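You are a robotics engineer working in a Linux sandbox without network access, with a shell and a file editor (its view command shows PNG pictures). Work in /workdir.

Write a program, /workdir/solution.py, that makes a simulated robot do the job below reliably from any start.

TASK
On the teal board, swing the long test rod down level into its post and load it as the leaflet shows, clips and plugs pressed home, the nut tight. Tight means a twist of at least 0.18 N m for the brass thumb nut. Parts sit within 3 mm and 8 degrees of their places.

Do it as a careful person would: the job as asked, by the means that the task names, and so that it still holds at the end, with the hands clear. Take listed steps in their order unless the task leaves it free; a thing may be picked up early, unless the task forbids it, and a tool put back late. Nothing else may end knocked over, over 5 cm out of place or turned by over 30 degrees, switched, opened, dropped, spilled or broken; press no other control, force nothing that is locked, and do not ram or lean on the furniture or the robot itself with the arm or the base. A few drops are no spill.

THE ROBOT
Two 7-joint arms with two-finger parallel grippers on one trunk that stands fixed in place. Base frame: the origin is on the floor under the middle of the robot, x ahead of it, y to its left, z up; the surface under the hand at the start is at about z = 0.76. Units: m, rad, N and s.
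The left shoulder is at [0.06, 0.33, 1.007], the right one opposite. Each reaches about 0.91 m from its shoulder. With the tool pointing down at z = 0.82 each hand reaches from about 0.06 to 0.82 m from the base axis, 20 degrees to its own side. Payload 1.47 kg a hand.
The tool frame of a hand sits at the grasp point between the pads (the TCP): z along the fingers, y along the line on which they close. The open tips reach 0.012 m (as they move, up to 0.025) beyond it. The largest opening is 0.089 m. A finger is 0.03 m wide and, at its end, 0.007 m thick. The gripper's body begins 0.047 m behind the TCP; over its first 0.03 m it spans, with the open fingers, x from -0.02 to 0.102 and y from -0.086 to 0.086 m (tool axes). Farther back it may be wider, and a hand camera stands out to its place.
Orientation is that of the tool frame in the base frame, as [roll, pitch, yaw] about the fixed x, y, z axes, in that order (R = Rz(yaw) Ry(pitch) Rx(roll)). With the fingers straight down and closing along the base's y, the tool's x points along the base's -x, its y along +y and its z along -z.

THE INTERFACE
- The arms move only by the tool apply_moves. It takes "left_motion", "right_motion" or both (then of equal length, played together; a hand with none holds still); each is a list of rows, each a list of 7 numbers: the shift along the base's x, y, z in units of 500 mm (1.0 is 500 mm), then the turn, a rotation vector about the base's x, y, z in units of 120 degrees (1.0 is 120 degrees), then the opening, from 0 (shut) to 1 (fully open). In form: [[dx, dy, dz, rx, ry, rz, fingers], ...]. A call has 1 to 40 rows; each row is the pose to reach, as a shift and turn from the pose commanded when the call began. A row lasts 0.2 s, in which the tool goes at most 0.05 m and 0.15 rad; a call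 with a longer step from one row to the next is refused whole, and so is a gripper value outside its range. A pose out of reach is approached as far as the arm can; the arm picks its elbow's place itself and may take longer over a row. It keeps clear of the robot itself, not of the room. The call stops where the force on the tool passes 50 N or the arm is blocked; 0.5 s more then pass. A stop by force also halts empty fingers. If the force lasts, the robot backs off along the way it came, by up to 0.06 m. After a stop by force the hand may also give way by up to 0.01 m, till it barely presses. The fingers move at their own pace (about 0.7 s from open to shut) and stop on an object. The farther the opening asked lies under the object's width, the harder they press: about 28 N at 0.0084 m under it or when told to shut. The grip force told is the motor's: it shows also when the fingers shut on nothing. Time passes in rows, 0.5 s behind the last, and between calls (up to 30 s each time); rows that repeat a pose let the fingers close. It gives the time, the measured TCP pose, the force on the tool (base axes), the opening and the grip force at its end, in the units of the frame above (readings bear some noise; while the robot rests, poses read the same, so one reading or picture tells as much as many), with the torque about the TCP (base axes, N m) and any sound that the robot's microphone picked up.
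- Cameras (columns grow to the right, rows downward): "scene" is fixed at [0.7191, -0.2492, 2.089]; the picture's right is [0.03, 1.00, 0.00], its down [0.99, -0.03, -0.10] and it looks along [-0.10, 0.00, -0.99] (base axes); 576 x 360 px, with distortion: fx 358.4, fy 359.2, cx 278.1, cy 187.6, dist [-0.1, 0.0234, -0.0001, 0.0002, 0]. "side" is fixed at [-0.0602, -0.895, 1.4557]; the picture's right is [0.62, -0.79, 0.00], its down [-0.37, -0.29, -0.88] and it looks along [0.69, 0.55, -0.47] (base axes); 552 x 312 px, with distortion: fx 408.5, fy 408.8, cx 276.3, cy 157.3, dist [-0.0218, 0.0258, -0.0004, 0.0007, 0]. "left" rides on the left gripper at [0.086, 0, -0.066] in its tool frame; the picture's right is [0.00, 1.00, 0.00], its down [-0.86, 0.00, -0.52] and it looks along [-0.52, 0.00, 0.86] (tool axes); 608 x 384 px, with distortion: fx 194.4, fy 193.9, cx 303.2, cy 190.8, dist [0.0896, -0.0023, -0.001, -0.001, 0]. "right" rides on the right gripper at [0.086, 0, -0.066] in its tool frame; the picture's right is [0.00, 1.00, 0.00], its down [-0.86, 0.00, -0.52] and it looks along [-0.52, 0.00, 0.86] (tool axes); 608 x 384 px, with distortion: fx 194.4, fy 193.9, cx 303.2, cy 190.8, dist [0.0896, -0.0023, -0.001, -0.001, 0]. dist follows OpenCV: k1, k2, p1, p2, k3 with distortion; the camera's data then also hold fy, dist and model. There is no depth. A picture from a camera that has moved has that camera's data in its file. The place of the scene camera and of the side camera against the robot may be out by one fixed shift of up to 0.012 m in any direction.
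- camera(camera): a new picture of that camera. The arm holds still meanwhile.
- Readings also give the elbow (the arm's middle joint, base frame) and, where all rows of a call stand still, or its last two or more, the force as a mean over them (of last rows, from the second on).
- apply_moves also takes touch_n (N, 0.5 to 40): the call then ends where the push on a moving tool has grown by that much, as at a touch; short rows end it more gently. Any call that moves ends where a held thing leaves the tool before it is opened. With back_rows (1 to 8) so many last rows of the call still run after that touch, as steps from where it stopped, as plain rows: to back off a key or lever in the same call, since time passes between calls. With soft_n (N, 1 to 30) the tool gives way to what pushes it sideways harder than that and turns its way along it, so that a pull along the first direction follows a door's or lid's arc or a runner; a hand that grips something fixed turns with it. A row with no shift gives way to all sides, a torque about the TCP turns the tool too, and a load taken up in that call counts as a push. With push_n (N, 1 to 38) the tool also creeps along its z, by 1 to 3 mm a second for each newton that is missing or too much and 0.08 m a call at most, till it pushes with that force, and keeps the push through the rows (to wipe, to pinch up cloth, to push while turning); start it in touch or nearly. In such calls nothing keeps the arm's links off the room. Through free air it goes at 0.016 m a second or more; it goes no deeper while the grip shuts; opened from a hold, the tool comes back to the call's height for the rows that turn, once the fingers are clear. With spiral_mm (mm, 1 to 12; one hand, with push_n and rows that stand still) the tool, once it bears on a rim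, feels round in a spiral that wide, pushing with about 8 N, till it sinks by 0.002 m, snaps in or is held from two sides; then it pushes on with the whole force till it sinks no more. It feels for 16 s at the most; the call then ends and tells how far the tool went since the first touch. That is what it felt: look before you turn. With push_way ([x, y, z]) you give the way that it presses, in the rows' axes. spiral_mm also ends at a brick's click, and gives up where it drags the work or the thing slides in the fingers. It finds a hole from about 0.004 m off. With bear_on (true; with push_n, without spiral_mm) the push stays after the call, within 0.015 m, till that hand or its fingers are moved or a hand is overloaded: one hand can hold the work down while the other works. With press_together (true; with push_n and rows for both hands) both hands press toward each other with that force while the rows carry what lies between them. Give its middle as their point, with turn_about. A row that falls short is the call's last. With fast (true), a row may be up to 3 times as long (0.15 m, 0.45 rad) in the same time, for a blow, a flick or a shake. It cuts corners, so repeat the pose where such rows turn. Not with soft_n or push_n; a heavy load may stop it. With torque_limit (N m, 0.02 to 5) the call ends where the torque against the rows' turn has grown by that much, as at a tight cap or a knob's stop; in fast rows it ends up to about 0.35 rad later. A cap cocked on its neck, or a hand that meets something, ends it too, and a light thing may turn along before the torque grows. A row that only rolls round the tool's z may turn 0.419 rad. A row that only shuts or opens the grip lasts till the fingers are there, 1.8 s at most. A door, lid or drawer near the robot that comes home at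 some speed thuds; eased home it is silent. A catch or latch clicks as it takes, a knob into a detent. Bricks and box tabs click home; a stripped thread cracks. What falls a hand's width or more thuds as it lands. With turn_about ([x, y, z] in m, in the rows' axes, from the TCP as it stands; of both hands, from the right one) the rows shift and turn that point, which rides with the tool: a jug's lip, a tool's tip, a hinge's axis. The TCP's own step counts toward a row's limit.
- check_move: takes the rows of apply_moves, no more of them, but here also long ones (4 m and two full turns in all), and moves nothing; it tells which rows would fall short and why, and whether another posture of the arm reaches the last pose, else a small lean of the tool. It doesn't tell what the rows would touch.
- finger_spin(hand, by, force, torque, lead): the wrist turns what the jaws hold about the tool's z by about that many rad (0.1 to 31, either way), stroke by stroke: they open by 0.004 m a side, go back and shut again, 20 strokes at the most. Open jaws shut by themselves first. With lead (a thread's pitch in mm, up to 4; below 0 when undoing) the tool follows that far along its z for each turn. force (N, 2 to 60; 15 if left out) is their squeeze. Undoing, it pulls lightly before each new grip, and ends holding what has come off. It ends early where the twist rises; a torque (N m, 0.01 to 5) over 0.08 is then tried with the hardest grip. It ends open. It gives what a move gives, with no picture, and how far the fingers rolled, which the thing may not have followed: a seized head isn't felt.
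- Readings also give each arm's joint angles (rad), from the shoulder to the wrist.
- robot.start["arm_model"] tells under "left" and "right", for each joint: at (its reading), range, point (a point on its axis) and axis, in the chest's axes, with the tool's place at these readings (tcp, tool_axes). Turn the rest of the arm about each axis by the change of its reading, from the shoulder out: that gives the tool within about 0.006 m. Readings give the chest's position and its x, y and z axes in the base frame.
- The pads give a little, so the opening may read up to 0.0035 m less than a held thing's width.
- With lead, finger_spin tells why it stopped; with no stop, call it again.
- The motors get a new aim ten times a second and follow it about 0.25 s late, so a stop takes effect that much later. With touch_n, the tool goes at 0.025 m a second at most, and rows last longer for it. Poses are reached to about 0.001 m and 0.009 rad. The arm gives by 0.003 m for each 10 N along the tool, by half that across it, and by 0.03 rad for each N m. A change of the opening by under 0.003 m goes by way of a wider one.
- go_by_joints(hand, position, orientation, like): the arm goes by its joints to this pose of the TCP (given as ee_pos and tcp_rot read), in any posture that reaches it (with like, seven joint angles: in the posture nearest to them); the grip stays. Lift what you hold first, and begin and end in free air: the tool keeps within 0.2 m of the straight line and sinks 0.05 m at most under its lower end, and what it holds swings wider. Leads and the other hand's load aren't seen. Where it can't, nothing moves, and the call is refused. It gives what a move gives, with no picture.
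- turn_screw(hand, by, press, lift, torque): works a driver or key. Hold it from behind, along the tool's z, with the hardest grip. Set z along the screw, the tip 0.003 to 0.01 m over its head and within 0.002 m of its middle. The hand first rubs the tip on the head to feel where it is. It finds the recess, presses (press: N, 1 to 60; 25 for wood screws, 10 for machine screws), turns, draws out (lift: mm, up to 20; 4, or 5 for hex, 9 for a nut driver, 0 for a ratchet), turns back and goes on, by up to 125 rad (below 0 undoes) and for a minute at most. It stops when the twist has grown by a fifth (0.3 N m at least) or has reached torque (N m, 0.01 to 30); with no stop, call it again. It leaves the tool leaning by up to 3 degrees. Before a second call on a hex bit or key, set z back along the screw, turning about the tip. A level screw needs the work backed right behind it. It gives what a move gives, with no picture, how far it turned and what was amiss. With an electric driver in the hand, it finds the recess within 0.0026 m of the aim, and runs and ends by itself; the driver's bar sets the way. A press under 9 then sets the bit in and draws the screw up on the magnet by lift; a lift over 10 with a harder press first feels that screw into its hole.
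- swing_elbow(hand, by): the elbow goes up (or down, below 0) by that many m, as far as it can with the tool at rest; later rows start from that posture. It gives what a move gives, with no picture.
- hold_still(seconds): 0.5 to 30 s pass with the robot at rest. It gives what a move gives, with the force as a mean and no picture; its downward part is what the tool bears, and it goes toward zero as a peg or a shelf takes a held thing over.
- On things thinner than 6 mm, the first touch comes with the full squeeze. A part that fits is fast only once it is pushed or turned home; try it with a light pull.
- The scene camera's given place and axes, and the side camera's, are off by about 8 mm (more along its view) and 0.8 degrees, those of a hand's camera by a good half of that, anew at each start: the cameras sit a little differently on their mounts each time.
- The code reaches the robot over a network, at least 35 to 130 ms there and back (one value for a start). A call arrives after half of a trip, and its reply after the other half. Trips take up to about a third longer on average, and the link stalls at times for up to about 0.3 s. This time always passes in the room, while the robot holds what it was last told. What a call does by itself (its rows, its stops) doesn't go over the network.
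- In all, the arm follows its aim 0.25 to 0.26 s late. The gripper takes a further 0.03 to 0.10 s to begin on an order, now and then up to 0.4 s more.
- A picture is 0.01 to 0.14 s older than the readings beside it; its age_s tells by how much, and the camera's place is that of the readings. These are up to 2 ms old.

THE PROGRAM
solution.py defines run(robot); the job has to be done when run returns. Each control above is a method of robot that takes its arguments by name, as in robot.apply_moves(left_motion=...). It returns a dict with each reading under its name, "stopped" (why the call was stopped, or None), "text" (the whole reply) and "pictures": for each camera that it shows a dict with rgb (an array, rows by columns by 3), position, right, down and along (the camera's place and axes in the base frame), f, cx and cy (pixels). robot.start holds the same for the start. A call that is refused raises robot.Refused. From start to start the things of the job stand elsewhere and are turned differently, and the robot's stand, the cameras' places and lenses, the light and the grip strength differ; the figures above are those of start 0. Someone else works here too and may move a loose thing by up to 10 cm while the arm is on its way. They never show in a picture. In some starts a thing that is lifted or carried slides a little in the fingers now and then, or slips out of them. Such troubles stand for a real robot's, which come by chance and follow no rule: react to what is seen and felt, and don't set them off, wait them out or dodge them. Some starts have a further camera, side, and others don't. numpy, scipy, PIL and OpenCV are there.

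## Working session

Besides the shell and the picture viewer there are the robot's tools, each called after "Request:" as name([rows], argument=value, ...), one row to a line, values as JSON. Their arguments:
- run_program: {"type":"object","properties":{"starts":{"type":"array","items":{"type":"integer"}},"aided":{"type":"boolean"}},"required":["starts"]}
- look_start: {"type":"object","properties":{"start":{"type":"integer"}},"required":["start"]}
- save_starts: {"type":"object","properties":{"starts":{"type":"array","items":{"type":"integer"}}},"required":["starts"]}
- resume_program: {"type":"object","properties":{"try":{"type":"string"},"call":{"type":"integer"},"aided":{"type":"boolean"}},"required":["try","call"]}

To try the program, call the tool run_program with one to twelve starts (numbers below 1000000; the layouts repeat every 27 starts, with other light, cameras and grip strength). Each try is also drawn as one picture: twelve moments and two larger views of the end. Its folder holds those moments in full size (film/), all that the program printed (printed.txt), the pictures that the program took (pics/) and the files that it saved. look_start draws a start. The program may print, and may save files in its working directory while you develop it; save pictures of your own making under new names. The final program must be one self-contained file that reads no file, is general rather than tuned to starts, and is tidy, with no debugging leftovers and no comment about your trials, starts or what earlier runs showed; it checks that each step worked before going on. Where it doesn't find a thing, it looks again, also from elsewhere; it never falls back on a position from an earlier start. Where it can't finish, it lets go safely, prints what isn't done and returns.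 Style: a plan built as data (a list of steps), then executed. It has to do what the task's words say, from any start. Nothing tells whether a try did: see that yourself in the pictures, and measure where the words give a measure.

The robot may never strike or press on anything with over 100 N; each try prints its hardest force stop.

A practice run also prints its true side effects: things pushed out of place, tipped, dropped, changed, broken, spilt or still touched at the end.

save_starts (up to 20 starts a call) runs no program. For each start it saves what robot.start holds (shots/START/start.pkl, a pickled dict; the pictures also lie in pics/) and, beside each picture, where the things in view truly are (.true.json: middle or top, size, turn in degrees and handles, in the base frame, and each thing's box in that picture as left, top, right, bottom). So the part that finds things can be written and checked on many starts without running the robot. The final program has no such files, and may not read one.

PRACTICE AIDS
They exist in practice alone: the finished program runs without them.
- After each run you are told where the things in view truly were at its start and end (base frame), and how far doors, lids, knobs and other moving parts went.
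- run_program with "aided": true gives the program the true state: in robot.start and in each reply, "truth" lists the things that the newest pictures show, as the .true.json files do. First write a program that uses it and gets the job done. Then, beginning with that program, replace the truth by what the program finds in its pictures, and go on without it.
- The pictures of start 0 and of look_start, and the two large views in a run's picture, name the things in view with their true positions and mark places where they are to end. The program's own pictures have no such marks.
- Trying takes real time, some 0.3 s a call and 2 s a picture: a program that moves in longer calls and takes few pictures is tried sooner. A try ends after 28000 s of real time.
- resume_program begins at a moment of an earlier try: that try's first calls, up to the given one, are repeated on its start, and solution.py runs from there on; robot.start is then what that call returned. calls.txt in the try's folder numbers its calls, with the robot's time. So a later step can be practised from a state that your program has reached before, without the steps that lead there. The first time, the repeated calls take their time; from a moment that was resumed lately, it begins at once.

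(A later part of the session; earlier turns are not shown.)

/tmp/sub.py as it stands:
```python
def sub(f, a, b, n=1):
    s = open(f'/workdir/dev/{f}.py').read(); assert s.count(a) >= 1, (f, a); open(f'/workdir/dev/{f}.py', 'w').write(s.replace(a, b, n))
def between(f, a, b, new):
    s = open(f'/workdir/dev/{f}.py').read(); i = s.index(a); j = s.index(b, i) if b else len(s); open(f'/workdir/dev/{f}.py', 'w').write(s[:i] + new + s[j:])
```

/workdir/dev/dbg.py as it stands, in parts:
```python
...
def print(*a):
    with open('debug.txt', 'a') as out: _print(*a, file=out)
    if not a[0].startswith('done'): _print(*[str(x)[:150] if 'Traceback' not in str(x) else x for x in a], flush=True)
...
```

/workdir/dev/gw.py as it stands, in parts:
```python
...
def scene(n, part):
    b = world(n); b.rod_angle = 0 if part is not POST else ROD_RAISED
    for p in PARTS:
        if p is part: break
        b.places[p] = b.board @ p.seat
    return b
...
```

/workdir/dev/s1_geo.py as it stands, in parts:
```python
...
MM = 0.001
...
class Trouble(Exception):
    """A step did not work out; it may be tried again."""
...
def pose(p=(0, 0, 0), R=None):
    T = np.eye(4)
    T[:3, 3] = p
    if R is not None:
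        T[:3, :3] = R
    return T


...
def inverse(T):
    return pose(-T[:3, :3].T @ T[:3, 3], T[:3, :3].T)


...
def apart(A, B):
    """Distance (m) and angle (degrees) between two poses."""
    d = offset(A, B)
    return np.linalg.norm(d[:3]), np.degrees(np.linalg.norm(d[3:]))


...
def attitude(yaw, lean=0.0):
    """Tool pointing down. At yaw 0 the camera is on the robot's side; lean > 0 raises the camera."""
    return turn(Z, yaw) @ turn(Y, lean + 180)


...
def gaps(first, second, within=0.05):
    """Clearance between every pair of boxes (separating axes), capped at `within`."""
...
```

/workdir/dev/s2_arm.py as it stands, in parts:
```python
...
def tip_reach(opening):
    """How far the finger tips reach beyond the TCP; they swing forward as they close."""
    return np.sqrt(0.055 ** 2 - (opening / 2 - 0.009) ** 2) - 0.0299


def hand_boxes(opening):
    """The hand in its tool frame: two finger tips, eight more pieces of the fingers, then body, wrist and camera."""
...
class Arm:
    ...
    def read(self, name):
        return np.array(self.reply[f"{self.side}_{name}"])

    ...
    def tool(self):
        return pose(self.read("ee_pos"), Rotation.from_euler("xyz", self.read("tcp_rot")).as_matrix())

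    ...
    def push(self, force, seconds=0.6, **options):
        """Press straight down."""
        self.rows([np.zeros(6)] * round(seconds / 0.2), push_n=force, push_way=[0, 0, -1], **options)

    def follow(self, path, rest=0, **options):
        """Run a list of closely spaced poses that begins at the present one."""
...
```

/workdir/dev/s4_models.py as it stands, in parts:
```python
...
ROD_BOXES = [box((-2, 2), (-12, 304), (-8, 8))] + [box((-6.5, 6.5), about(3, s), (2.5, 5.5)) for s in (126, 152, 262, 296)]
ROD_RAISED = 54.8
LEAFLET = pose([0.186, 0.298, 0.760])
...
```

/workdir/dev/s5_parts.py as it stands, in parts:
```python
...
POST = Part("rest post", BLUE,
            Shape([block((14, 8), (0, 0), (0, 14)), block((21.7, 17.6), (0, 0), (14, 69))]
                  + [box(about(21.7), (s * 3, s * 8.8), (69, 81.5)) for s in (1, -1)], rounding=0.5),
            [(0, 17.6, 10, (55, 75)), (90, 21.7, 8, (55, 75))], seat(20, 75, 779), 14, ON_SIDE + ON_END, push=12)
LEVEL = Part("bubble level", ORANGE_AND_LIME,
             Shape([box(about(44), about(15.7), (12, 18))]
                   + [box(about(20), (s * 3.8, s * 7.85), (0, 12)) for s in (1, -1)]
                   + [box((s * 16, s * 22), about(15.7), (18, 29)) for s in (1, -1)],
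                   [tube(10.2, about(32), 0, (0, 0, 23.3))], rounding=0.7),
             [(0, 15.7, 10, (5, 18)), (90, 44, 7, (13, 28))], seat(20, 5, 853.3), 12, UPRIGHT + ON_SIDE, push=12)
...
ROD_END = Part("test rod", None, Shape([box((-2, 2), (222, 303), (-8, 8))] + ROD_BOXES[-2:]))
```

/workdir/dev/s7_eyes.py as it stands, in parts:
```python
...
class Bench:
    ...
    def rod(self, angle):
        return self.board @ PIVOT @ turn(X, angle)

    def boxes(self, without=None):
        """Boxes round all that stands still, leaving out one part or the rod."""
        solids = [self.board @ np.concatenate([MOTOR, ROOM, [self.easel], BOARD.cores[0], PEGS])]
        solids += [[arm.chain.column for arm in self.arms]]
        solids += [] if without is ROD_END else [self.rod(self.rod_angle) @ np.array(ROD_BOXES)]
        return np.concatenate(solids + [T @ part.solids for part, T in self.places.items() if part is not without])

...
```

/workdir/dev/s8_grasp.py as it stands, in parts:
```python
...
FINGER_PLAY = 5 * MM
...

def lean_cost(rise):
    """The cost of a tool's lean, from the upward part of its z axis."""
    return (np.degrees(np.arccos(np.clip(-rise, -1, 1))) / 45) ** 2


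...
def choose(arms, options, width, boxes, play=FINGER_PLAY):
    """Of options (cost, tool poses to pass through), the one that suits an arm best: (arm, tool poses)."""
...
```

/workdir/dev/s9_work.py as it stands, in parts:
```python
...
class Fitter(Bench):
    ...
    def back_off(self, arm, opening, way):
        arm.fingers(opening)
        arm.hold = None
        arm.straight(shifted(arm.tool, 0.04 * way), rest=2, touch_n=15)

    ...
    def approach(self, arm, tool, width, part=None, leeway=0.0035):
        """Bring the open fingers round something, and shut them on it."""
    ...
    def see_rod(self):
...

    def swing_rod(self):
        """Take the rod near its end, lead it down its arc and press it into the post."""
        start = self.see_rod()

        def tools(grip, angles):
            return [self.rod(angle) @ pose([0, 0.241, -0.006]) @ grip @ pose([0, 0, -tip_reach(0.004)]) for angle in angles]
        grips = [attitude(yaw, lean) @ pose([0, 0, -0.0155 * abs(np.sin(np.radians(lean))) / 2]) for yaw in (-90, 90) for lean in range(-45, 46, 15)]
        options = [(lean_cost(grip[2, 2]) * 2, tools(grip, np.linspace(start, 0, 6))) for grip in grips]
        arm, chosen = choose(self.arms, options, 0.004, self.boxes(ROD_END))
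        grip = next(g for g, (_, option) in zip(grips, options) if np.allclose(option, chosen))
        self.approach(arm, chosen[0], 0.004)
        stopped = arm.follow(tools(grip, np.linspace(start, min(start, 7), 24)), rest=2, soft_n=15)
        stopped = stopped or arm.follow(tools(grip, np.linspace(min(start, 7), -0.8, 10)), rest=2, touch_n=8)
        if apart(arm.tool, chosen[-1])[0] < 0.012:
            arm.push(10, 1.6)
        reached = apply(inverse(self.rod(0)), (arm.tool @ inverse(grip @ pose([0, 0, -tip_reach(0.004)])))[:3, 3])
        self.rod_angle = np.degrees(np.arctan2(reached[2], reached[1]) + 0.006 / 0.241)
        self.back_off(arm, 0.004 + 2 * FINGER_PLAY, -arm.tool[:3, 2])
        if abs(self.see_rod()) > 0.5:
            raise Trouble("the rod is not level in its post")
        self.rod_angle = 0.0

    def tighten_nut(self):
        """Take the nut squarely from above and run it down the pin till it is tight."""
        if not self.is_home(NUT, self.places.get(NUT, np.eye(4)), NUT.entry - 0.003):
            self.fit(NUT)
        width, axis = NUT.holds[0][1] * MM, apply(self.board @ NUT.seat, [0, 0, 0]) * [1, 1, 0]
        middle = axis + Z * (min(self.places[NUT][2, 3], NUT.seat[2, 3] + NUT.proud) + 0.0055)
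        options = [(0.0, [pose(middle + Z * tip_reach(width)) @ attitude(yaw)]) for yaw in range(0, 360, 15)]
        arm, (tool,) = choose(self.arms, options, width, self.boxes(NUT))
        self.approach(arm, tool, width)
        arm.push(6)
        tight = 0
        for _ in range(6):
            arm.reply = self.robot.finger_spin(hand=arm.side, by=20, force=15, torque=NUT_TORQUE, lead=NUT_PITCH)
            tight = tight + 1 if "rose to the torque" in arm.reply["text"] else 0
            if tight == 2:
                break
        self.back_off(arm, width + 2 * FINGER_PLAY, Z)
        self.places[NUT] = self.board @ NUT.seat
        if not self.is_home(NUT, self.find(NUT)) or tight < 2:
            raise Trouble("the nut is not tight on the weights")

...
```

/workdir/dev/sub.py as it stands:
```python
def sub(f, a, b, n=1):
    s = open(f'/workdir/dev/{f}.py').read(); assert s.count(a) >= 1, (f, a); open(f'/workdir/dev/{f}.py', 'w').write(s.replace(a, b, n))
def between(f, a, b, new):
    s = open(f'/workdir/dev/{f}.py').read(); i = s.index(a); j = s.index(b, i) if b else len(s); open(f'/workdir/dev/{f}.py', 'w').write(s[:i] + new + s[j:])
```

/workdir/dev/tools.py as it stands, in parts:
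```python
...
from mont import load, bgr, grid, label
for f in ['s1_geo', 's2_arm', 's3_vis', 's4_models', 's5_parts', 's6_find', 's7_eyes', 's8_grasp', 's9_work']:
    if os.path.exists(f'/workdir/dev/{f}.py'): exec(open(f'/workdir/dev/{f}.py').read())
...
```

Request:
run_program(starts=[137,142,152,159,135,136,143,146,149,153,155,157], aided=true)

```text
start 137: the program ran to its end; ended at 1151 s after 440 calls; force stops 0; side effects: none; picture: runs/017_start137/film.png
truly, at the start (base frame, m): large test weight middle [0.484, 0.314, 0.778], turned -165.0 degrees; medium test weight middle [0.404, 0.119, 0.777], turned 127.0 degrees; small test weight middle [0.392, 0.317, 0.777], turned 134.0 degrees; forked rest post middle [0.525, -0.24, 0.814], turned -90.0 degrees; weight saddle middle [0.552, 0.348, 0.807], turned -21.0 degrees; brass thumb nut middle [0.551, -0.283, 0.779], turned 169.0 degrees; clip-on bubble level middle [0.383, -0.027, 0.786], turned -21.0 degrees; power link plug middle [0.57, -0.203, 0.778], turned -99.0 degrees; long test rod middle [0.515, -0.03, 0.977], turned to 54.8 degrees (shut 0.0, open 55.0); torque stand middle [0.53, 0.02, 0.882], turned -90.0 degrees; torque test kit board middle [0.495, 0.02, 0.775], turned -90.0 degrees; red battery lead middle [0.743, -0.05, 0.88]; red motor switch middle [0.688, -0.211, 0.878], turned to 12.0 degrees (shut -12.0, open 12.0); black switch box middle [0.688, -0.21, 0.865], turned -90.0 degrees; red crocodile clip middle [0.809, -0.078, 0.963], turned -85.0 degrees; lead battery middle [0.843, -0.081, 0.908], turned -85.0 degrees
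truly, at the end (base frame, m): large test weight middle [0.516, 0.165, 0.879], turned -87.0 degrees; medium test weight middle [0.516, 0.165, 0.891], turned -160.0 degrees; small test weight middle [0.516, 0.165, 0.901], turned -178.0 degrees; forked rest post middle [0.515, 0.095, 0.82], turned -90.0 degrees; weight saddle middle [0.515, 0.165, 0.884], turned -90.0 degrees; brass thumb nut middle [0.515, 0.165, 0.913], turned -121.0 degrees; clip-on bubble level middle [0.515, 0.025, 0.868], turned -90.0 degrees; power link plug middle [0.475, -0.146, 0.798], turned 90.0 degrees
truly, parts that move: long test rod turns from 0 (shut) to 55 (open) degrees: 54.8 at the start, -0.1 to 54.8 on the way, -0.1 at the end; red motor switch turns from -12 (shut) to 12 (open) degrees: 12 at the start, 12 to 12 on the way, 12 at the end; yellow pointer turns from 0 (shut) to 140 (open) degrees: 97 at the start, 97 to 97 on the way, 97 at the end

start 142: the program ran to its end; ended at 1261 s after 471 calls; force stops 0; side effects: none; picture: runs/017_start142/film.png
truly, at the start (base frame, m): large test weight middle [0.372, 0.064, 0.778], turned 149.0 degrees; medium test weight middle [0.479, 0.262, 0.773], turned 161.0 degrees; small test weight middle [0.594, 0.223, 0.777], turned 9.0 degrees; forked rest post middle [0.525, -0.34, 0.814], turned -90.0 degrees; weight saddle middle [0.396, 0.205, 0.807], turned -96.0 degrees; brass thumb nut middle [0.647, -0.133, 0.773], turned 89.0 degrees; clip-on bubble level middle [0.418, -0.123, 0.786], turned 157.0 degrees; power link plug middle [0.376, -0.391, 0.778], turned 65.0 degrees; long test rod middle [0.515, -0.13, 0.977], turned to 54.8 degrees (shut 0.0, open 55.0); torque stand middle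 [0.53, -0.08, 0.882], turned -90.0 degrees; torque test kit board middle [0.495, -0.08, 0.775], turned -90.0 degrees
truly, at the end (base frame, m): large test weight middle [0.515, 0.064, 0.879], turned 106.0 degrees; medium test weight middle [0.515, 0.064, 0.891], turned 30.0 degrees; small test weight middle [0.515, 0.064, 0.901], turned 74.0 degrees; forked rest post middle [0.515, -0.005, 0.82], turned 90.0 degrees; weight saddle middle [0.515, 0.065, 0.884], turned -90.0 degrees; brass thumb nut middle [0.515, 0.065, 0.913], turned 106.0 degrees; clip-on bubble level middle [0.515, -0.075, 0.868], turned -90.0 degrees; power link plug middle [0.475, -0.246, 0.798], turned 91.0 degrees
truly, parts that move: long test rod turns from 0 (shut) to 55 (open) degrees: 54.8 at the start, -0.1 to 54.8 on the way, -0.1 at the end; red motor switch turns from -12 (shut) to 12 (open) degrees: 12 at the start, 12 to 12 on the way, 12 at the end; yellow pointer turns from 0 (shut) to 140 (open) degrees: 97 at the start, 97 to 97 on the way, 97 at the end
trouble (put the large weight on the saddle): the large weight slipped out of the fingers

start 152: the program ran to its end; ended at 1515 s after 533 calls; force stops 0; side effects: none; picture: runs/017_start152/film.png
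truly, at the start (base frame, m): large test weight middle [0.571, 0.226, 0.778], turned 148.0 degrees; medium test weight middle [0.665, 0.198, 0.777], turned -71.0 degrees; small test weight middle [0.406, -0.058, 0.777], turned 59.0 degrees; forked rest post middle [0.575, -0.34, 0.814], turned -90.0 degrees; weight saddle middle [0.5, 0.305, 0.771], turned 169.0 degrees; brass thumb nut middle [0.385, -0.121, 0.767], turned 152.0 degrees; clip-on bubble level middle [0.445, -0.34, 0.786], turned 93.0 degrees; power link plug middle [0.614, -0.303, 0.778], turned -143.0 degrees; long test rod middle [0.565, -0.13, 0.977], turned to 54.8 degrees (shut 0.0, open 55.0); torque stand middle [0.58, -0.08, 0.882], turned -90.0 degrees; torque test kit board middle [0.545, -0.08, 0.775], turned -90.0 degrees
truly, at the end (base frame, m): large test weight middle [0.564, 0.065, 0.879], turned 57.0 degrees; medium test weight middle [0.564, 0.065, 0.891], turned 180.0 degrees; small test weight middle [0.564, 0.064, 0.901], turned -22.0 degrees; forked rest post middle [0.565, -0.005, 0.82], turned 90.0 degrees; weight saddle middle [0.565, 0.065, 0.884], turned 90.0 degrees; brass thumb nut middle [0.565, 0.065, 0.913], turned -106.0 degrees; clip-on bubble level middle [0.565, -0.075, 0.868], turned -90.0 degrees; power link plug middle [0.525, -0.245, 0.799], turned 91.0 degrees
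truly, parts that move: long test rod turns from 0 (shut) to 55 (open) degrees: 54.8 at the start, -0.1 to 54.8 on the way, -0.1 at the end; red motor switch turns from -12 (shut) to 12 (open) degrees: 12 at the start, 12 to 12 on the way, 12 at the end; yellow pointer turns from 0 (shut) to 140 (open) degrees: 97 at the start, 97 to 97 on the way, 97 at the end
trouble (clip the saddle onto the rod's end): the weight saddle slipped out of the fingers
trouble (clip the saddle onto the rod's end): the weight saddle slipped out of the fingers
trouble (put the large weight on the saddle): the large weight slipped out of the fingers
trouble (put the large weight on the saddle): the large weight slipped out of the fingers

start 159: the program ran to its end; ended at 1577 s after 558 calls; force stops 0; side effects: none; picture: runs/017_start159/film.png
truly, at the start (base frame, m): large test weight middle [0.679, 0.261, 0.774], turned -82.0 degrees; medium test weight middle [0.469, 0.164, 0.777], turned -32.0 degrees; small test weight middle [0.521, -0.213, 0.777], turned -94.0 degrees; forked rest post middle [0.625, -0.34, 0.814], turned -90.0 degrees; weight saddle middle [0.553, 0.245, 0.807], turned 163.0 degrees; brass thumb nut middle [0.744, -0.063, 0.772], turned -134.0 degrees; clip-on bubble level middle [0.501, -0.074, 0.786], turned 53.0 degrees; power link plug middle [0.696, -0.35, 0.778], turned -94.0 degrees; long test rod middle [0.615, -0.13, 0.977], turned to 54.8 degrees (shut 0.0, open 55.0); torque stand middle [0.63, -0.08, 0.882], turned -90.0 degrees
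truly, at the end (base frame, m): large test weight middle [0.616, 0.065, 0.879], turned 122.0 degrees; medium test weight middle [0.616, 0.064, 0.891], turned -113.0 degrees; small test weight middle [0.615, 0.065, 0.901], turned 128.0 degrees; forked rest post middle [0.616, -0.005, 0.82], turned 90.0 degrees; weight saddle middle [0.616, 0.065, 0.884], turned 90.0 degrees; brass thumb nut middle [0.616, 0.065, 0.913], turned -155.0 degrees; clip-on bubble level middle [0.616, -0.075, 0.868], turned 90.0 degrees; power link plug middle [0.575, -0.245, 0.798], turned 88.0 degrees
truly, parts that move: long test rod turns from 0 (shut) to 55 (open) degrees: 54.8 at the start, -0.1 to 54.8 on the way, -0.1 at the end; red motor switch turns from -12 (shut) to 12 (open) degrees: 12 at the start, 12 to 12 on the way, 12 at the end; yellow pointer turns from 0 (shut) to 140 (open) degrees: 97 at the start, 97 to 97 on the way, 97 at the end
trouble (clip the saddle onto the rod's end): no hand can get at the weight saddle
trouble (put the medium weight on it): the medium weight slipped out of the fingers
trouble (put the thumb nut on the pin): the thumb nut slipped out of the fingers
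trouble (put the thumb nut on the pin): the thumb nut is no longer where it was

start 135: the program ran to its end; ended at 1413 s after 549 calls; force stops 0; side effects: none; picture: runs/017_start135/film.png
truly, at the start (base frame, m): large test weight middle [0.422, -0.043, 0.778], turned -34.0 degrees; medium test weight middle [0.667, 0.25, 0.777], turned -117.0 degrees; small test weight middle [0.58, 0.297, 0.777], turned 148.0 degrees; forked rest post middle [0.575, -0.29, 0.814], turned -90.0 degrees; weight saddle middle [0.627, 0.317, 0.795], turned -97.0 degrees; brass thumb nut middle [0.393, -0.202, 0.77], turned -124.0 degrees; clip-on bubble level middle [0.609, -0.314, 0.786], turned -77.0 degrees; power link plug middle [0.406, -0.307, 0.778], turned 150.0 degrees; long test rod middle [0.565, -0.08, 0.977], turned to 54.8 degrees (shut 0.0, open 55.0); torque stand middle [0.58, -0.03, 0.882], turned -90.0 degrees
truly, at the end (base frame, m): large test weight middle [0.565, 0.114, 0.879], turned 47.0 degrees; medium test weight middle [0.565, 0.115, 0.891], turned 172.0 degrees; small test weight middle [0.565, 0.115, 0.901], turned 148.0 degrees; forked rest post middle [0.565, 0.045, 0.82], turned 90.0 degrees; weight saddle middle [0.565, 0.115, 0.884], turned -90.0 degrees; brass thumb nut middle [0.565, 0.115, 0.913], turned 45.0 degrees; clip-on bubble level middle [0.565, -0.025, 0.868], turned 90.0 degrees; power link plug middle [0.525, -0.196, 0.798], turned 89.0 degrees
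truly, parts that move: long test rod turns from 0 (shut) to 55 (open) degrees: 54.8 at the start, -0.1 to 54.8 on the way, -0.1 at the end; red motor switch turns from -12 (shut) to 12 (open) degrees: 12 at the start, 12 to 12 on the way, 12 at the end; yellow pointer turns from 0 (shut) to 140 (open) degrees: 97 at the start, 97 to 97 on the way, 97 at the end
trouble (press the rest post into its socket): the rest post slipped out of the fingers
trouble (press the rest post into its socket): the rest post slipped out of the fingers
trouble (put the medium weight on it): the medium weight slipped out of the fingers

start 136: the program ran to its end; ended at 1145 s after 411 calls; force stops 0; side effects: none; picture: runs/017_start136/film.png
truly, at the start (base frame, m): large test weight middle [0.534, 0.29, 0.778], turned -13.0 degrees; medium test weight middle [0.453, 0.334, 0.765], turned 63.0 degrees; small test weight middle [0.416, -0.032, 0.777], turned 85.0 degrees; forked rest post middle [0.525, -0.29, 0.814], turned -90.0 degrees; weight saddle middle [0.631, 0.199, 0.807], turned 76.0 degrees; brass thumb nut middle [0.346, 0.114, 0.772], turned -112.0 degrees; clip-on bubble level middle [0.61, -0.312, 0.786], turned -14.0 degrees; power link plug middle [0.534, -0.379, 0.774], turned 141.0 degrees; long test rod middle [0.515, -0.08, 0.977], turned to 54.8 degrees (shut 0.0, open 55.0); torque stand middle [0.53, -0.03, 0.882], turned -90.0 degrees
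truly, at the end (base frame, m): large test weight middle [0.515, 0.115, 0.879], turned -3.0 degrees; medium test weight middle [0.516, 0.115, 0.891], turned -60.0 degrees; small test weight middle [0.515, 0.114, 0.901], turned -44.0 degrees; forked rest post middle [0.515, 0.045, 0.82], turned 90.0 degrees; weight saddle middle [0.515, 0.115, 0.884], turned -90.0 degrees; brass thumb nut middle [0.515, 0.115, 0.913], turned 81.0 degrees; clip-on bubble level middle [0.515, -0.025, 0.868], turned -90.0 degrees; power link plug middle [0.475, -0.195, 0.798], turned -90.0 degrees
truly, parts that move: long test rod turns from 0 (shut) to 55 (open) degrees: 54.8 at the start, -0.1 to 54.8 on the way, -0.1 at the end; red motor switch turns from -12 (shut) to 12 (open) degrees: 12 at the start, 12 to 12 on the way, 12 at the end; yellow pointer turns from 0 (shut) to 140 (open) degrees: 97 at the start, 97 to 97 on the way, 97 at the end

start 143: the program ran to its end; ended at 577 s after 241 calls; force stops 0; side effects: none; picture: runs/017_start143/film.png
truly, at the start (base frame, m): large test weight middle [0.434, 0.103, 0.778], turned 167.0 degrees; medium test weight middle [0.416, 0.343, 0.777], turned -76.0 degrees; small test weight middle [0.535, 0.446, 0.765], turned 33.0 degrees; forked rest post middle [0.575, -0.19, 0.814], turned -90.0 degrees; weight saddle middle [0.691, 0.462, 0.771], turned 177.0 degrees; brass thumb nut middle [0.46, -0.062, 0.779], turned -170.0 degrees; clip-on bubble level middle [0.425, 0.042, 0.786], turned -19.0 degrees; power link plug middle [0.599, -0.243, 0.778], turned 165.0 degrees; long test rod middle [0.565, 0.02, 0.977], turned to 54.8 degrees (shut 0.0, open 55.0); torque stand middle [0.58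, 0.07, 0.882], turned -90.0 degrees; torque test kit board middle [0.545, 0.07, 0.775], turned -90.0 degrees; red motor switch middle [0.738, -0.161, 0.878], turned to 12.0 degrees (shut -12.0, open 12.0); black switch box middle [0.738, -0.16, 0.865], turned -90.0 degrees
truly, at the end (base frame, m): large test weight middle [0.434, 0.103, 0.778], turned 167.0 degrees; medium test weight middle [0.416, 0.343, 0.777], turned -76.0 degrees; small test weight middle [0.535, 0.446, 0.765], turned 33.0 degrees; forked rest post middle [0.565, 0.145, 0.82], turned -91.0 degrees; weight saddle middle [0.691, 0.462, 0.771], turned 177.0 degrees; brass thumb nut middle [0.46, -0.062, 0.779], turned -170.0 degrees; clip-on bubble level middle [0.425, 0.042, 0.786], turned -19.0 degrees; power link plug middle [0.599, -0.243, 0.778], turned 165.0 degrees
truly, parts that move: long test rod turns from 0 (shut) to 55 (open) degrees: 54.8 at the start, 54.4 to 54.8 on the way, 54.4 at the end; red motor switch turns from -12 (shut) to 12 (open) degrees: 12 at the start, 12 to 12 on the way, 12 at the end; yellow pointer turns from 0 (shut) to 140 (open) degrees: 97 at the start, 97 to 97 on the way, 97 at the end
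trouble (swing the rod down into the post): the fingers shut to 10 mm instead of 4
trouble (swing the rod down into the post): the fingers shut to 10 mm instead of 4
trouble (swing the rod down into the post): the fingers shut to 10 mm instead of 4
trouble (swing the rod down into the post): the fingers shut to 10 mm instead of 4
trouble (swing the rod down into the post): the fingers shut to 11 mm instead of 4
trouble (swing the rod down into the post): the fingers shut to 11 mm instead of 4
trouble (swing the rod down into the post): the fingers shut to 10 mm instead of 4
trouble (swing the rod down into the post): the fingers shut to 10 mm instead of 4
trouble (swing the rod down into the post): the fingers shut to 10 mm instead of 4
trouble (swing the rod down into the post): the fingers shut to 10 mm instead of 4
NOT DONE: swing the rod down into the post; clip the bubble level onto the rod; clip the saddle onto the rod's end; put the large weight on the saddle; put the

start 146: the program ran to its end; ended at 1119 s after 396 calls; force stops 0; side effects: none; picture: runs/017_start146/film.png
truly, at the start (base frame, m): large test weight middle [0.441, -0.076, 0.778], turned 155.0 degrees; medium test weight middle [0.527, 0.295, 0.765], turned 65.0 degrees; small test weight middle [0.39, -0.192, 0.765], turned -57.0 degrees; forked rest post middle [0.575, -0.34, 0.814], turned -90.0 degrees; weight saddle middle [0.508, 0.162, 0.807], turned -85.0 degrees; brass thumb nut middle [0.407, 0.141, 0.779], turned 26.0 degrees; clip-on bubble level middle [0.479, -0.443, 0.768], turned -3.0 degrees; power link plug middle [0.601, -0.434, 0.778], turned 1.0 degrees; long test rod middle [0.565, -0.13, 0.977], turned to 54.8 degrees (shut 0.0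, open 55.0)
truly, at the end (base frame, m): large test weight middle [0.565, 0.066, 0.879], turned 169.0 degrees; medium test weight middle [0.565, 0.065, 0.891], turned 136.0 degrees; small test weight middle [0.565, 0.065, 0.901], turned -88.0 degrees; forked rest post middle [0.565, -0.005, 0.82], turned 90.0 degrees; weight saddle middle [0.565, 0.065, 0.884], turned 90.0 degrees; brass thumb nut middle [0.565, 0.065, 0.913], turned -126.0 degrees; clip-on bubble level middle [0.565, -0.075, 0.868], turned 90.0 degrees; power link plug middle [0.525, -0.244, 0.799], turned -91.0 degrees
truly, parts that move: long test rod turns from 0 (shut) to 55 (open) degrees: 54.8 at the start, -0.1 to 54.8 on the way, -0.1 at the end; red motor switch turns from -12 (shut) to 12 (open) degrees: 12 at the start, 12 to 12 on the way, 12 at the end; yellow pointer turns from 0 (shut) to 140 (open) degrees: 97 at the start, 97 to 97 on the way, 97 at the end

start 149: the program ran to its end; ended at 1331 s after 480 calls; force stops 0; side effects: none; picture: runs/017_start149/film.png
truly, at the start (base frame, m): large test weight middle [0.521, 0.314, 0.778], turned -49.0 degrees; medium test weight middle [0.421, 0.307, 0.777], turned -25.0 degrees; small test weight middle [0.411, 0.122, 0.777], turned -132.0 degrees; forked rest post middle [0.575, -0.24, 0.814], turned -90.0 degrees; weight saddle middle [0.674, 0.327, 0.807], turned -95.0 degrees; brass thumb nut middle [0.393, -0.289, 0.773], turned 90.0 degrees; clip-on bubble level middle [0.42, 0.058, 0.786], turned 36.0 degrees; power link plug middle [0.512, -0.313, 0.778], turned 32.0 degrees; long test rod middle [0.565, -0.03, 0.977], turned to 54.8 degrees (shut 0.0, open 55.0); torque stand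 middle [0.58, 0.02, 0.882], turned -90.0 degrees; torque test kit board middle [0.545, 0.02, 0.775], turned -90.0 degrees; red motor switch middle [0.738, -0.211, 0.878], turned to 12.0 degrees (shut -12.0, open 12.0); red battery lead middle [0.793, -0.05, 0.88]; black switch box middle [0.738, -0.21, 0.865], turned -90.0 degrees; red crocodile clip middle [0.859, -0.078, 0.963], turned -85.0 degrees
truly, at the end (base frame, m): large test weight middle [0.565, 0.165, 0.879], turned -75.0 degrees; medium test weight middle [0.566, 0.165, 0.891], turned -45.0 degrees; small test weight middle [0.566, 0.165, 0.901], turned -139.0 degrees; forked rest post middle [0.566, 0.095, 0.82], turned 90.0 degrees; weight saddle middle [0.566, 0.165, 0.884], turned 90.0 degrees; brass thumb nut middle [0.566, 0.165, 0.913], turned 110.0 degrees; clip-on bubble level middle [0.565, 0.025, 0.868], turned -90.0 degrees; power link plug middle [0.525, -0.146, 0.798], turned 91.0 degrees
truly, parts that move: long test rod turns from 0 (shut) to 55 (open) degrees: 54.8 at the start, -0.1 to 54.8 on the way, -0.1 at the end; red motor switch turns from -12 (shut) to 12 (open) degrees: 12 at the start, 12 to 12 on the way, 12 at the end; yellow pointer turns from 0 (shut) to 140 (open) degrees: 97 at the start, 97 to 97 on the way, 97 at the end
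trouble (clip the saddle onto the rod's end): the weight saddle has turned in the fingers
trouble (put the large weight on the saddle): the large weight slipped out of the fingers
trouble (press the power plug into its socket): the power plug slipped out of the fingers

start 153: the program ran to its end; ended at 1109 s after 394 calls; force stops 0; side effects: none; picture: runs/017_start153/film.png
truly, at the start (base frame, m): large test weight middle [0.452, 0.16, 0.778], turned 56.0 degrees; medium test weight middle [0.628, 0.388, 0.765], turned 83.0 degrees; small test weight middle [0.398, -0.009, 0.773], turned -30.0 degrees; forked rest post middle [0.575, -0.24, 0.814], turned -90.0 degrees; weight saddle middle [0.424, 0.29, 0.807], turned 19.0 degrees; brass thumb nut middle [0.45, 0.084, 0.779], turned -104.0 degrees; clip-on bubble level middle [0.52, -0.258, 0.786], turned 176.0 degrees; power link plug middle [0.616, -0.222, 0.778], turned 129.0 degrees; long test rod middle [0.565, -0.03, 0.977], turned to 54.8 degrees (shut 0.0, open 55.0); torque stand middle [0.58, 0.02, 0.882], turned -90.0 degrees
truly, at the end (base frame, m): large test weight middle [0.565, 0.165, 0.879], turned 169.0 degrees; medium test weight middle [0.565, 0.164, 0.891], turned 147.0 degrees; small test weight middle [0.565, 0.164, 0.901], turned -46.0 degrees; forked rest post middle [0.565, 0.095, 0.82], turned 89.0 degrees; weight saddle middle [0.565, 0.165, 0.884], turned -90.0 degrees; brass thumb nut middle [0.565, 0.165, 0.913], turned -87.0 degrees; clip-on bubble level middle [0.565, 0.025, 0.868], turned -90.0 degrees; power link plug middle [0.525, -0.146, 0.798], turned 90.0 degrees
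truly, parts that move: long test rod turns from 0 (shut) to 55 (open) degrees: 54.8 at the start, -0.1 to 54.8 on the way, -0.1 at the end; red motor switch turns from -12 (shut) to 12 (open) degrees: 12 at the start, 12 to 12 on the way, 12 at the end; yellow pointer turns from 0 (shut) to 140 (open) degrees: 97 at the start, 97 to 97 on the way, 97 at the end

start 155: the program ran to its end; ended at 1128 s after 416 calls; force stops 0; side effects: none; picture: runs/017_start155/film.png
truly, at the start (base frame, m): large test weight middle [0.378, -0.001, 0.778], turned 103.0 degrees; medium test weight middle [0.518, 0.244, 0.777], turned -38.0 degrees; small test weight middle [0.41, -0.11, 0.777], turned 117.0 degrees; forked rest post middle [0.525, -0.34, 0.814], turned -90.0 degrees; weight saddle middle [0.436, 0.143, 0.807], turned -174.0 degrees; brass thumb nut middle [0.605, -0.347, 0.779], turned -81.0 degrees; clip-on bubble level middle [0.366, -0.173, 0.786], turned -16.0 degrees; power link plug middle [0.39, -0.358, 0.778], turned 38.0 degrees; long test rod middle [0.515, -0.13, 0.977], turned to 54.8 degrees (shut 0.0, open 55.0); torque stand middle [0.53, -0.08, 0.882], turned -90.0 degrees
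truly, at the end (base frame, m): large test weight middle [0.515, 0.064, 0.879], turned -161.0 degrees; medium test weight middle [0.514, 0.065, 0.891], turned -89.0 degrees; small test weight middle [0.515, 0.065, 0.901], turned 169.0 degrees; forked rest post middle [0.515, -0.005, 0.82], turned 90.0 degrees; weight saddle middle [0.515, 0.065, 0.884], turned 90.0 degrees; clip-on bubble level middle [0.515, -0.075, 0.868], turned 90.0 degrees; power link plug middle [0.475, -0.246, 0.798], turned 90.0 degrees
truly, parts that move: long test rod turns from 0 (shut) to 55 (open) degrees: 54.8 at the start, -0.1 to 54.8 on the way, -0.1 at the end; red motor switch turns from -12 (shut) to 12 (open) degrees: 12 at the start, 12 to 12 on the way, 12 at the end; yellow pointer turns from 0 (shut) to 140 (open) degrees: 97 at the start, 97 to 97 on the way, 97 at the end

start 157: the program ran to its end; ended at 1247 s after 488 calls; force stops 0; side effects: none; picture: runs/017_start157/film.png
truly, at the start (base frame, m): large test weight middle [0.531, 0.287, 0.766], turned -27.0 degrees; medium test weight middle [0.684, 0.262, 0.773], turned -40.0 degrees; small test weight middle [0.485, 0.191, 0.777], turned -51.0 degrees; forked rest post middle [0.625, -0.34, 0.814], turned -90.0 degrees; weight saddle middle [0.678, 0.151, 0.807], turned 42.0 degrees; brass thumb nut middle [0.701, -0.304, 0.779], turned 179.0 degrees; clip-on bubble level middle [0.623, -0.434, 0.774], turned -112.0 degrees; power link plug middle [0.58, -0.374, 0.778], turned 115.0 degrees; long test rod middle [0.615, -0.13, 0.977], turned to 54.8 degrees (shut 0.0, open 55.0); torque stand middle [0.63, -0.08, 0.882], turned -90.0 degrees
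truly, at the end (base frame, m): large test weight middle [0.615, 0.065, 0.879], turned -136.0 degrees; medium test weight middle [0.615, 0.064, 0.891], turned -65.0 degrees; small test weight middle [0.616, 0.064, 0.901], turned -60.0 degrees; forked rest post middle [0.616, -0.005, 0.82], turned 90.0 degrees; weight saddle middle [0.616, 0.065, 0.884], turned 90.0 degrees; brass thumb nut middle [0.616, 0.065, 0.913], turned -69.0 degrees; clip-on bubble level middle [0.616, -0.075, 0.868], turned 90.0 degrees; power link plug middle [0.575, -0.244, 0.799], turned 89.0 degrees
truly, parts that move: long test rod turns from 0 (shut) to 55 (open) degrees: 54.8 at the start, -0.1 to 54.8 on the way, -0.1 at the end; red motor switch turns from -12 (shut) to 12 (open) degrees: 12 at the start, 12 to 12 on the way, 12 at the end; yellow pointer turns from 0 (shut) to 140 (open) degrees: 97 at the start, 97 to 97 on the way, 97 at the end
trouble (put the medium weight on it): the medium weight slipped out of the fingers
trouble (put the thumb nut on the pin): the thumb nut slipped out of the fingers
trouble (put the thumb nut on the pin): the thumb nut slipped out of the fingers
trouble (put the thumb nut on the pin): the thumb nut slipped out of the fingers
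```

```bash
cd /workdir; cp solution.py dev/sol_017.py; sed 's/the commanded pose.*//' runs/017_start143/debug.txt | cut -c1-200 | head -24; for s in 137 142 152 146 157 136; do echo == $s; sed 's/the commanded pose.*//' runs/017_start$s/debug.txt | cut -c1-190 | tail -8 | grep -v done; done
```

```text
done: find the board and the parts
  [87 #25 p10] inspect rest post [  30. -260.  814.] tilt 0 -> [  30. -260.  813.] tilt 0 0.70,0.79 TRUE-est [ 0.4 -0.   1.4] tilt -0
  [87 #25 p10] plan  left 2.0 (90, 15, -5, 10) direct
  [107 #30 p11] confirm 0.89
  [122 #40 p12] confirm 1.00
  [126 #43 p13] hold moved 0.3 0.94 w22.1 TRUE-est [ 0.8 -0.1 -0.9] tilt -0
  [148 #50 p14] hold moved 0.0 0.82 w22.1 TRUE-est [ 0.8 -0.3 -0.3] tilt -1
  [156 #55 p14] left {'touch_n': 3} F [-0.2  0.1 -0.4] w22.1 seat+[-0.41 -0.2  -0.72] a0.5 | heard: snap / stopped in row 6 (left hand): the force on the tool changed by as much as was asked; 
  [158 #56 p14] left {'push_n': 12} F [-7.9  4.2 11.7] w22.1 seat+[-0.34 -0.22 -0.7 ] a0.6 | 
  [163 #59 p15] seen in seat True seat+[-0.27 -0.24  0.  ] a0.0 0.72 TRUE-est [0.2 0.2 0.2] tilt +0
done: press the rest post into its socket
  [175 #64 p16] rod 54.800000000000054 1.20
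trouble (swing the rod down into the post): the fingers shut to 10 mm instead of 4
  [211 #83 p17] rod 54.800000000000054 1.16
trouble (swing the rod down into the post): the fingers shut to 10 mm instead of 4
  [252 #99 p18] rod 54.60000000000005 1.41
trouble (swing the rod down into the post): the fingers shut to 10 mm instead of 4
  [286 #114 p19] rod 54.70000000000005 1.22
trouble (swing the rod down into the post): the fingers shut to 10 mm instead of 4
  [333 #134 p20] rod 54.60000000000005 1.44
trouble (swing the rod down into the post): the fingers shut to 11 mm instead of 4
  [368 #149 p21] rod 54.60000000000005 1.19
trouble (swing the rod down into the post): the fingers shut to 11 mm instead of 4
  [414 #169 p22] rod 54.50000000000005 1.43
== 137
  [1121 #429 p78] left {'touch_n': 3} F [-0.4  0.7 -0.3] w28.2 seat+[ 0.05 -0.9  11.89] a0.4 | stopped in row 4 (left hand): the force on the tool changed by as much as was asked; 
  [1124 #430 p78] left {'push_n': 12, 'spiral_mm': 4} F [0.3 0.5 0.4] w28.2 seat+[ 0.04 -0.11  5.36] a2.2 | the left tool went since the first touch: [-0.0005, 0.0006, -0.0067] / stopped in 
  [1128 #433 p79] seen in seat True seat+[-0.46  0.3   6.  ] a0.0 0.79 TRUE-est [-0.5 -0.2 -1. ] tilt +2
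  [1137 #436 p79] left {'touch_n': 4} F [ 0.5 -0.7  0.7] w0.0 [ -22.94 -163.44  845.9 ] | stopped in row 6 (left hand): the force on the tool changed by as much as was asked; 
  [1142 #437 p79] left {'push_n': 25} F [-3.2  9.9 27. ] w0.0 [ -22.14 -164.14  840.8 ] | heard: snap
  [1143 #439 p80] seen in seat True seat+[ 0.    0.15 -0.  ] a0.0 1.03 TRUE-est [-0. -1.  0.] tilt +0
== 142
  [1225 #460 p83] left {'touch_n': 3} F [ 0.2 -0.4 -1.8] w28.1 seat+[0.33 0.29 9.  ] a0.4 | stopped in row 4 (left hand): the force on the tool changed by as much as was asked; 
  [1234 #461 p83] left {'push_n': 12, 'spiral_mm': 4} F [-0.4 -0.3 -0.4] w28.1 seat+[-0.98  0.42  4.25] a6.6 | the left tool went since the first touch: [-0.0033, 0.0004, -0.0063] / stopped 
  [1238 #464 p84] seen in seat True seat+[-0.34  0.78  5.  ] a0.0 0.84 TRUE-est [ 0.3 -0.4 -1. ] tilt +1
  [1246 #467 p84] left {'touch_n': 4} F [-0.4 -0.5  0.3] w0.0 [ -23.89 -164.5   845.4 ] | stopped in row 5 (left hand): the force on the tool changed by as much as was asked; 
  [1250 #468 p84] left {'push_n': 25} F [-6.9  8.4 23. ] w0.0 [ -23.29 -165.4   840.9 ] | heard: snap
  [1252 #470 p85] seen in seat True seat+[0.44 0.19 0.  ] a0.0 0.98 TRUE-est [-0.5 -0.8 -0. ] tilt +0
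== 152
  [1458 #512 p94] confirm 1.35
  [1462 #515 p95] hold moved 3.0 1.13 w28.0 TRUE-est [-0.2  0.4  1. ] tilt +5
  [1483 #522 p96] hold moved 0.6 1.06 w28.0 TRUE-est [-0.3  0.5  0.8] tilt +4
  [1491 #527 p96] left {'touch_n': 3} F [ 1.4 -1.5 -3.4] w28.0 seat+[0.09 0.41 7.47] a0.3 | stopped in row 5 (left hand): the force on the tool changed by as much as was asked; 
  [1500 #528 p96] left {'push_n': 12, 'spiral_mm': 4} F [-1.2  1.1 -0.9] w28.0 seat+[-1.45  0.17  1.33] a5.1 | the left tool went since the first touch: [-0.0025, -0.0001, -0.0072] / heard: 
  [1504 #531 p97] seen in seat True seat+[-0.62 -0.42 -0.  ] a0.0 1.11 TRUE-est [0.7 1.1 1. ] tilt +1
== 146
  [1077 #383 p73] left {'touch_n': 3} F [ 0.4 -1.5 -1.4] w27.9 seat+[ 0.67 -0.21  8.28] a0.4 | stopped in row 5 (left hand): the force on the tool changed by as much as was asked; 
  [1086 #384 p73] left {'push_n': 12, 'spiral_mm': 4} F [ 0.  -0.2 -0.3] w27.9 seat+[-0.84 -0.24  4.51] a5.1 | the left tool went since the first touch: [-0.0029, -0.0003, -0.0045] / stopped
  [1090 #387 p74] seen in seat True seat+[-0.26  0.07  5.  ] a0.0 0.75 TRUE-est [ 0.4 -0.3 -1. ] tilt +1
  [1109 #392 p74] right {'touch_n': 4} F [-0.1  0.6  0.2] w0.0 [ -21.49 -163.62  845.4 ] | stopped in row 5 (right hand): the force on the tool changed by as much as was asked; 
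  [1114 #393 p74] right {'push_n': 25} F [-6.9 -2.8 23.9] w0.0 [ -19.19 -163.22  842.2 ] | heard: snap
  [1115 #395 p75] seen in seat True seat+[ 0.37  0.88 -0.  ] a0.0 0.96 TRUE-est [-0.2 -0.1  1. ] tilt +3
== 157
  [1211 #475 p98] left {'touch_n': 3} F [-2.1 -0.3  0. ] w28.4 seat+[-0.96  0.15 11.42] a0.3 | stopped in row 4 (left hand): the force on the tool changed by as much as was asked; 
  [1214 #476 p98] left {'push_n': 12, 'spiral_mm': 4} F [-0.3 -1.1  0.7] w28.4 seat+[-1.86 -0.06  5.37] a3.1 | the left tool went since the first touch: [-0.0016, -0.0002, -0.005] / stopped 
  [1218 #479 p99] seen in seat True seat+[-0.3   0.54  6.  ] a0.0 0.80 TRUE-est [ 0.  -0.5 -1. ] tilt +2
  [1237 #484 p99] right {'touch_n': 4} F [0.2 0.5 0.6] w0.0 [ -23.   -163.52  845.5 ] | stopped in row 5 (right hand): the force on the tool changed by as much as was asked; 
  [1242 #485 p99] right {'push_n': 25} F [-7.8 -2.3 24.9] w0.0 [ -20.9  -163.22  842.  ] | heard: snap
  [1243 #487 p100] seen in seat True seat+[ 0.49  0.84 -0.  ] a0.0 0.92 TRUE-est [-0.8  0.2  1. ] tilt +2
== 136
  [1103 #400 p74] right {'touch_n': 3} F [-0.5 -0.3 -1. ] w12.7 seat+[0.46 1.29 8.2 ] a0.2 | stopped in row 5 (right hand): the force on the tool changed by as much as was asked; 
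  [1120 #401 p74] right {'push_n': 12, 'spiral_mm': 4} F [2.8 0.8 2.4] w13.1 seat+[0.33 0.45 3.16] a2.9 | the right tool went since the first touch: [-0.0001, -0.0015, -0.0035]
  [1125 #404 p75] seen in seat True seat+[ 0.08 -0.16  1.  ] a0.0 1.23 TRUE-est [0.1 0.  2. ] tilt +1
  [1134 #407 p75] right {'touch_n': 4} F [0.2 0.2 0.6] w0.0 [ -23.14 -164.75  844.5 ] | stopped in row 6 (right hand): the force on the tool changed by as much as was asked; 
  [1139 #408 p75] right {'push_n': 25} F [-7.6 -3.9 24.4] w0.0 [ -21.44 -164.25  841.2 ] | heard: snap
  [1140 #410 p76] seen in seat True seat+[ 0.02  0.91 -0.  ] a0.0 1.07 TRUE-est [ 0.1 -0.1  0. ] tilt +0
```

```bash
cd /workdir; cat > dev/g19.py <<'EOF'
exec(open('/workdir/dev/gw.py').read())
b = scene(62, LEVEL); B0 = b.board
for xc, yc in itertools.product((.445, .495, .545, .595), (-.13, -.03, .02, .07, .12)):
    B = pose([xc, yc, 0]); b.places = {POST: B @ POST.seat}; b.board = B; boxes = b.boxes(ROD_END); line = f'{xc} {yc}:'
    for s in (241, 176):
        good = []
        for yaw, lean in itertools.product((-90, 90), range(-45, 46, 15)):
            g = pose([0, s * MM, -0.006]) @ attitude(yaw, lean) @ pose([0, 0, -0.0155 * abs(np.sin(np.radians(lean))) / 2 - tip_reach(.004)])
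            pin = gaps(g @ hand_boxes(.004), ROD_BOXES[1:]).min()
            tools = [b.rod(a) @ g for a in np.linspace(54.8, 0, 6)]
            for arm in b.arms:
                try: choose([arm], [(0, tools)], .004, boxes); good.append(f'{arm.side[0]}{yaw}/{lean}' + ('!' if pin < .001 else ''))
                except Trouble: pass
        line += f'  s{s}: ' + ' '.join(good)
    print(line, flush=True)
EOF
python3 dev/g19.py
```

```text
0.445 -0.13:  s241: r-90/-45! r-90/-30! r-90/-15! r-90/0 r90/0 r90/15! r90/30! r90/45!  s176: r-90/-15
0.445 -0.03:  s241: l-90/-45! r-90/-15! r-90/0 r90/0 r90/15! l90/45!  s176: r-90/-15
0.445 0.02:  s241: l-90/-45! l-90/-30! r-90/-15! r-90/0 r90/0 r90/15! l90/30! l90/45!  s176: r-90/-15
0.445 0.07:  s241: l-90/-45! l-90/-30! l-90/-15! r-90/0 r90/0 l90/15! l90/30! l90/45!  s176: l-90/-15 r-90/-15
0.445 0.12:  s241: l-90/-45! l-90/-30! l-90/-15! l-90/0 r-90/0 l90/0 r90/0 l90/15! l90/30! l90/45!  s176: l-90/-15
0.495 -0.13:  s241: r-90/-30! r-90/-15! r-90/0 r90/0 r90/15! r90/30!  s176: r-90/-15
0.495 -0.03:  s241: r-90/-15! r-90/0 r90/0 r90/15!  s176: r-90/-15
0.495 0.02:  s241: l-90/-45! r-90/0 r90/0 l90/45!  s176: r-90/-15
0.495 0.07:  s241: l-90/-45! l-90/-30! r-90/0 r90/0 l90/30! l90/45!  s176: 
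0.495 0.12:  s241: l-90/-45! l-90/-30! l-90/-15! l90/15! l90/30! l90/45!  s176: l-90/-15
0.545 -0.13:  s241: r-90/-30! r-90/-15! r-90/0 r90/0 r90/15! r90/30!  s176: r-90/-15
0.545 -0.03:  s241: r-90/0 r90/0  s176: r-90/-15
0.545 0.02:  s241: r-90/0 r90/0  s176: r-90/-15
0.545 0.07:  s241: l-90/-45! l90/45!  s176: 
0.545 0.12:  s241: l-90/-45! l90/45!  s176: 
0.595 -0.13:  s241: r-90/-15! r-90/0 r90/0 r90/15!  s176: r-90/-15
0.595 -0.03:  s241: r-90/0 r90/0  s176: 
0.595 0.02:  s241:   s176: 
0.595 0.07:  s241:   s176: 
0.595 0.12:  s241:   s176: 
```

```bash
cd /workdir; python3 - <<'EOF'
exec(open('/workdir/dev/sub.py').read())
between('s9_work', '    def swing_rod(self):', '    def tighten_nut', '''    def lead_rod(self, start):
        """Take the rod beyond the post, lead it down its arc and press it in; or, if no arm can, lead it most of the way."""
        def tools(grip, first, last, count):
            return [self.rod(angle) @ grip for angle in np.linspace(first, last, count)]
        options = [(2 * lean_cost(grip[2, 2]) + 3 * bool(end), tools(grip, start, end, 6)) for grip, end in rod_grips(start)]
        arm, chosen = choose(self.arms, options, ROD_WIDTH, self.boxes(ROD_END))
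        grip = inverse(self.rod(start)) @ chosen[0]
        self.approach(arm, chosen[0], ROD_WIDTH)
        stopped = arm.follow(tools(grip, start, min(start, OVER_POST), 24), rest=2, soft_n=15)
        if not stopped and np.allclose(chosen[-1], self.rod(0) @ grip):
            arm.follow(tools(grip, min(start, OVER_POST), -0.8, 10), rest=2, touch_n=8)
            if apart(arm.tool, chosen[-1])[0] < 0.012:
                arm.push(10, 1.6)
        self.rod_angle = min(np.arange(0, 60, 0.5), key=lambda angle: apart(self.rod(angle) @ grip, arm.tool)[0])
        self.back_off(arm, ROD_WIDTH + 2 * FINGER_PLAY, -arm.tool[:3, 2])

    def swing_rod(self):
        angle = self.see_rod()
        for _ in range(3):
            self.lead_rod(angle)
            angle = self.see_rod()
            if abs(angle) <= 0.5:
                self.rod_angle = 0.0
                return
        raise Trouble("the rod is not level in its post")

''')
sub('s8_grasp', 'def lean_cost', '''def rod_grips(angle):
    """Tool poses in the rod's frame that keep clear of its cross pins, each with the angle down to which it can be held."""
    def grip(along, yaw, lean):
        back = tip_reach(ROD_WIDTH) + 0.008 * abs(np.sin(np.radians(lean)))
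        return pose([0, along * MM, -0.006]) @ attitude(yaw, lean) @ pose([0, 0, -back])
    leans = range(-60, 61, 15) if angle > 2 * OVER_POST else ()
    return [(grip(241, yaw, 0), 0) for yaw in (-90, 90)] + [(grip(207, yaw, lean), OVER_POST) for yaw in (-90, 90) for lean in leans]


def lean_cost''')
sub('s4_models', 'ROD_RAISED = 54.8', 'ROD_WIDTH, ROD_RAISED, OVER_POST = 0.004, 54.8, 7')
EOF
cat > dev/g19.py <<'EOF'
exec(open('/workdir/dev/gw.py').read())
b = scene(62, LEVEL); B0 = b.board
for xc, yc in itertools.product((.445, .545, .595, .645), (-.18, .02, .07, .12)):
    B = pose([xc, yc, 0]); b.places = {POST: B @ POST.seat}; b.board = B; boxes = b.boxes(ROD_END); line = f'{xc} {yc}:'
    for start in (54.8, 7):
        good = []
        for g, end in rod_grips(start):
            pin = gaps(g @ hand_boxes(.004), ROD_BOXES[1:]).min()
            tools = [b.rod(a) @ g for a in np.linspace(start, end, 6)]
            for arm in b.arms:
                try: choose([arm], [(0, tools)], .004, boxes); good.append(f'{arm.side[0]}{end}/{np.degrees(np.arcsin(g[1,2])):.0f}' + ('!' if pin < .002 else ''))
                except Trouble: pass
        line += f'  from {start}: ' + ' '.join(good)
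    print(line, flush=True)
EOF
python3 dev/g19.py
```

```text
0.445 -0.18:  from 54.8: r0/-0 r0/0 r7/-60! r7/-45 r7/-30 r7/-15 r7/-0 r7/-15 r7/-30 r7/-45 r7/-60!  from 7: l0/-0 r0/-0 l0/0 r0/0
0.445 0.02:  from 54.8: r0/-0 r0/0 l7/-60! l7/-45 l7/-30 r7/-30 r7/-15 r7/-0 r7/-15 l7/-30 r7/-30 l7/-45 l7/-60!  from 7: l0/-0 r0/-0 l0/0 r0/0
0.445 0.07:  from 54.8: r0/-0 r0/0 l7/-60! l7/-45 l7/-30 l7/-15 r7/-15 r7/-0 l7/-15 r7/-15 l7/-30 l7/-45 l7/-60!  from 7: l0/-0 r0/-0 l0/0 r0/0
0.445 0.12:  from 54.8: l0/-0 r0/-0 l0/0 r0/0 l7/-60! l7/-45 l7/-30 l7/-15 l7/-0 r7/-0 l7/-15 l7/-30 l7/-45 l7/-60!  from 7: l0/-0 r0/-0 l0/0 r0/0
0.545 -0.18:  from 54.8: r0/-0 r0/0 r7/-45 r7/-30 r7/-15 r7/-0 r7/-15 r7/-30 r7/-45  from 7: l0/-0 r0/-0 l0/0 r0/0
0.545 0.02:  from 54.8: r0/-0 r0/0 l7/-60! r7/-0 l7/-60!  from 7: l0/-0 r0/-0 l0/0 r0/0
0.545 0.07:  from 54.8: l7/-60! l7/-45 r7/-0 l7/-45 l7/-60!  from 7: l0/-0 l0/0
0.545 0.12:  from 54.8: l7/-60! l7/-45 l7/-30 l7/-30 l7/-45 l7/-60!  from 7: l0/-0 l0/0
0.595 -0.18:  from 54.8: r0/-0 r0/0 r7/-30 r7/-15 r7/-0 r7/-15 r7/-30  from 7: r0/-0 r0/0
0.595 0.02:  from 54.8: r7/-0  from 7: l0/-0 l0/0
0.595 0.07:  from 54.8: l7/-60! l7/-60!  from 7: l0/-0 l0/0
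0.595 0.12:  from 54.8: l7/-60! l7/-60!  from 7: l0/-0 l0/0
0.645 -0.18:  from 54.8: r0/-0 r0/0 r7/-15 r7/-0 r7/-15  from 7: r0/-0 r0/0
0.645 0.02:  from 54.8:   from 7: l0/-0 l0/0
0.645 0.07:  from 54.8:   from 7: l0/-0 l0/0
0.645 0.12:  from 54.8:   from 7: l0/-0 l0/0
```

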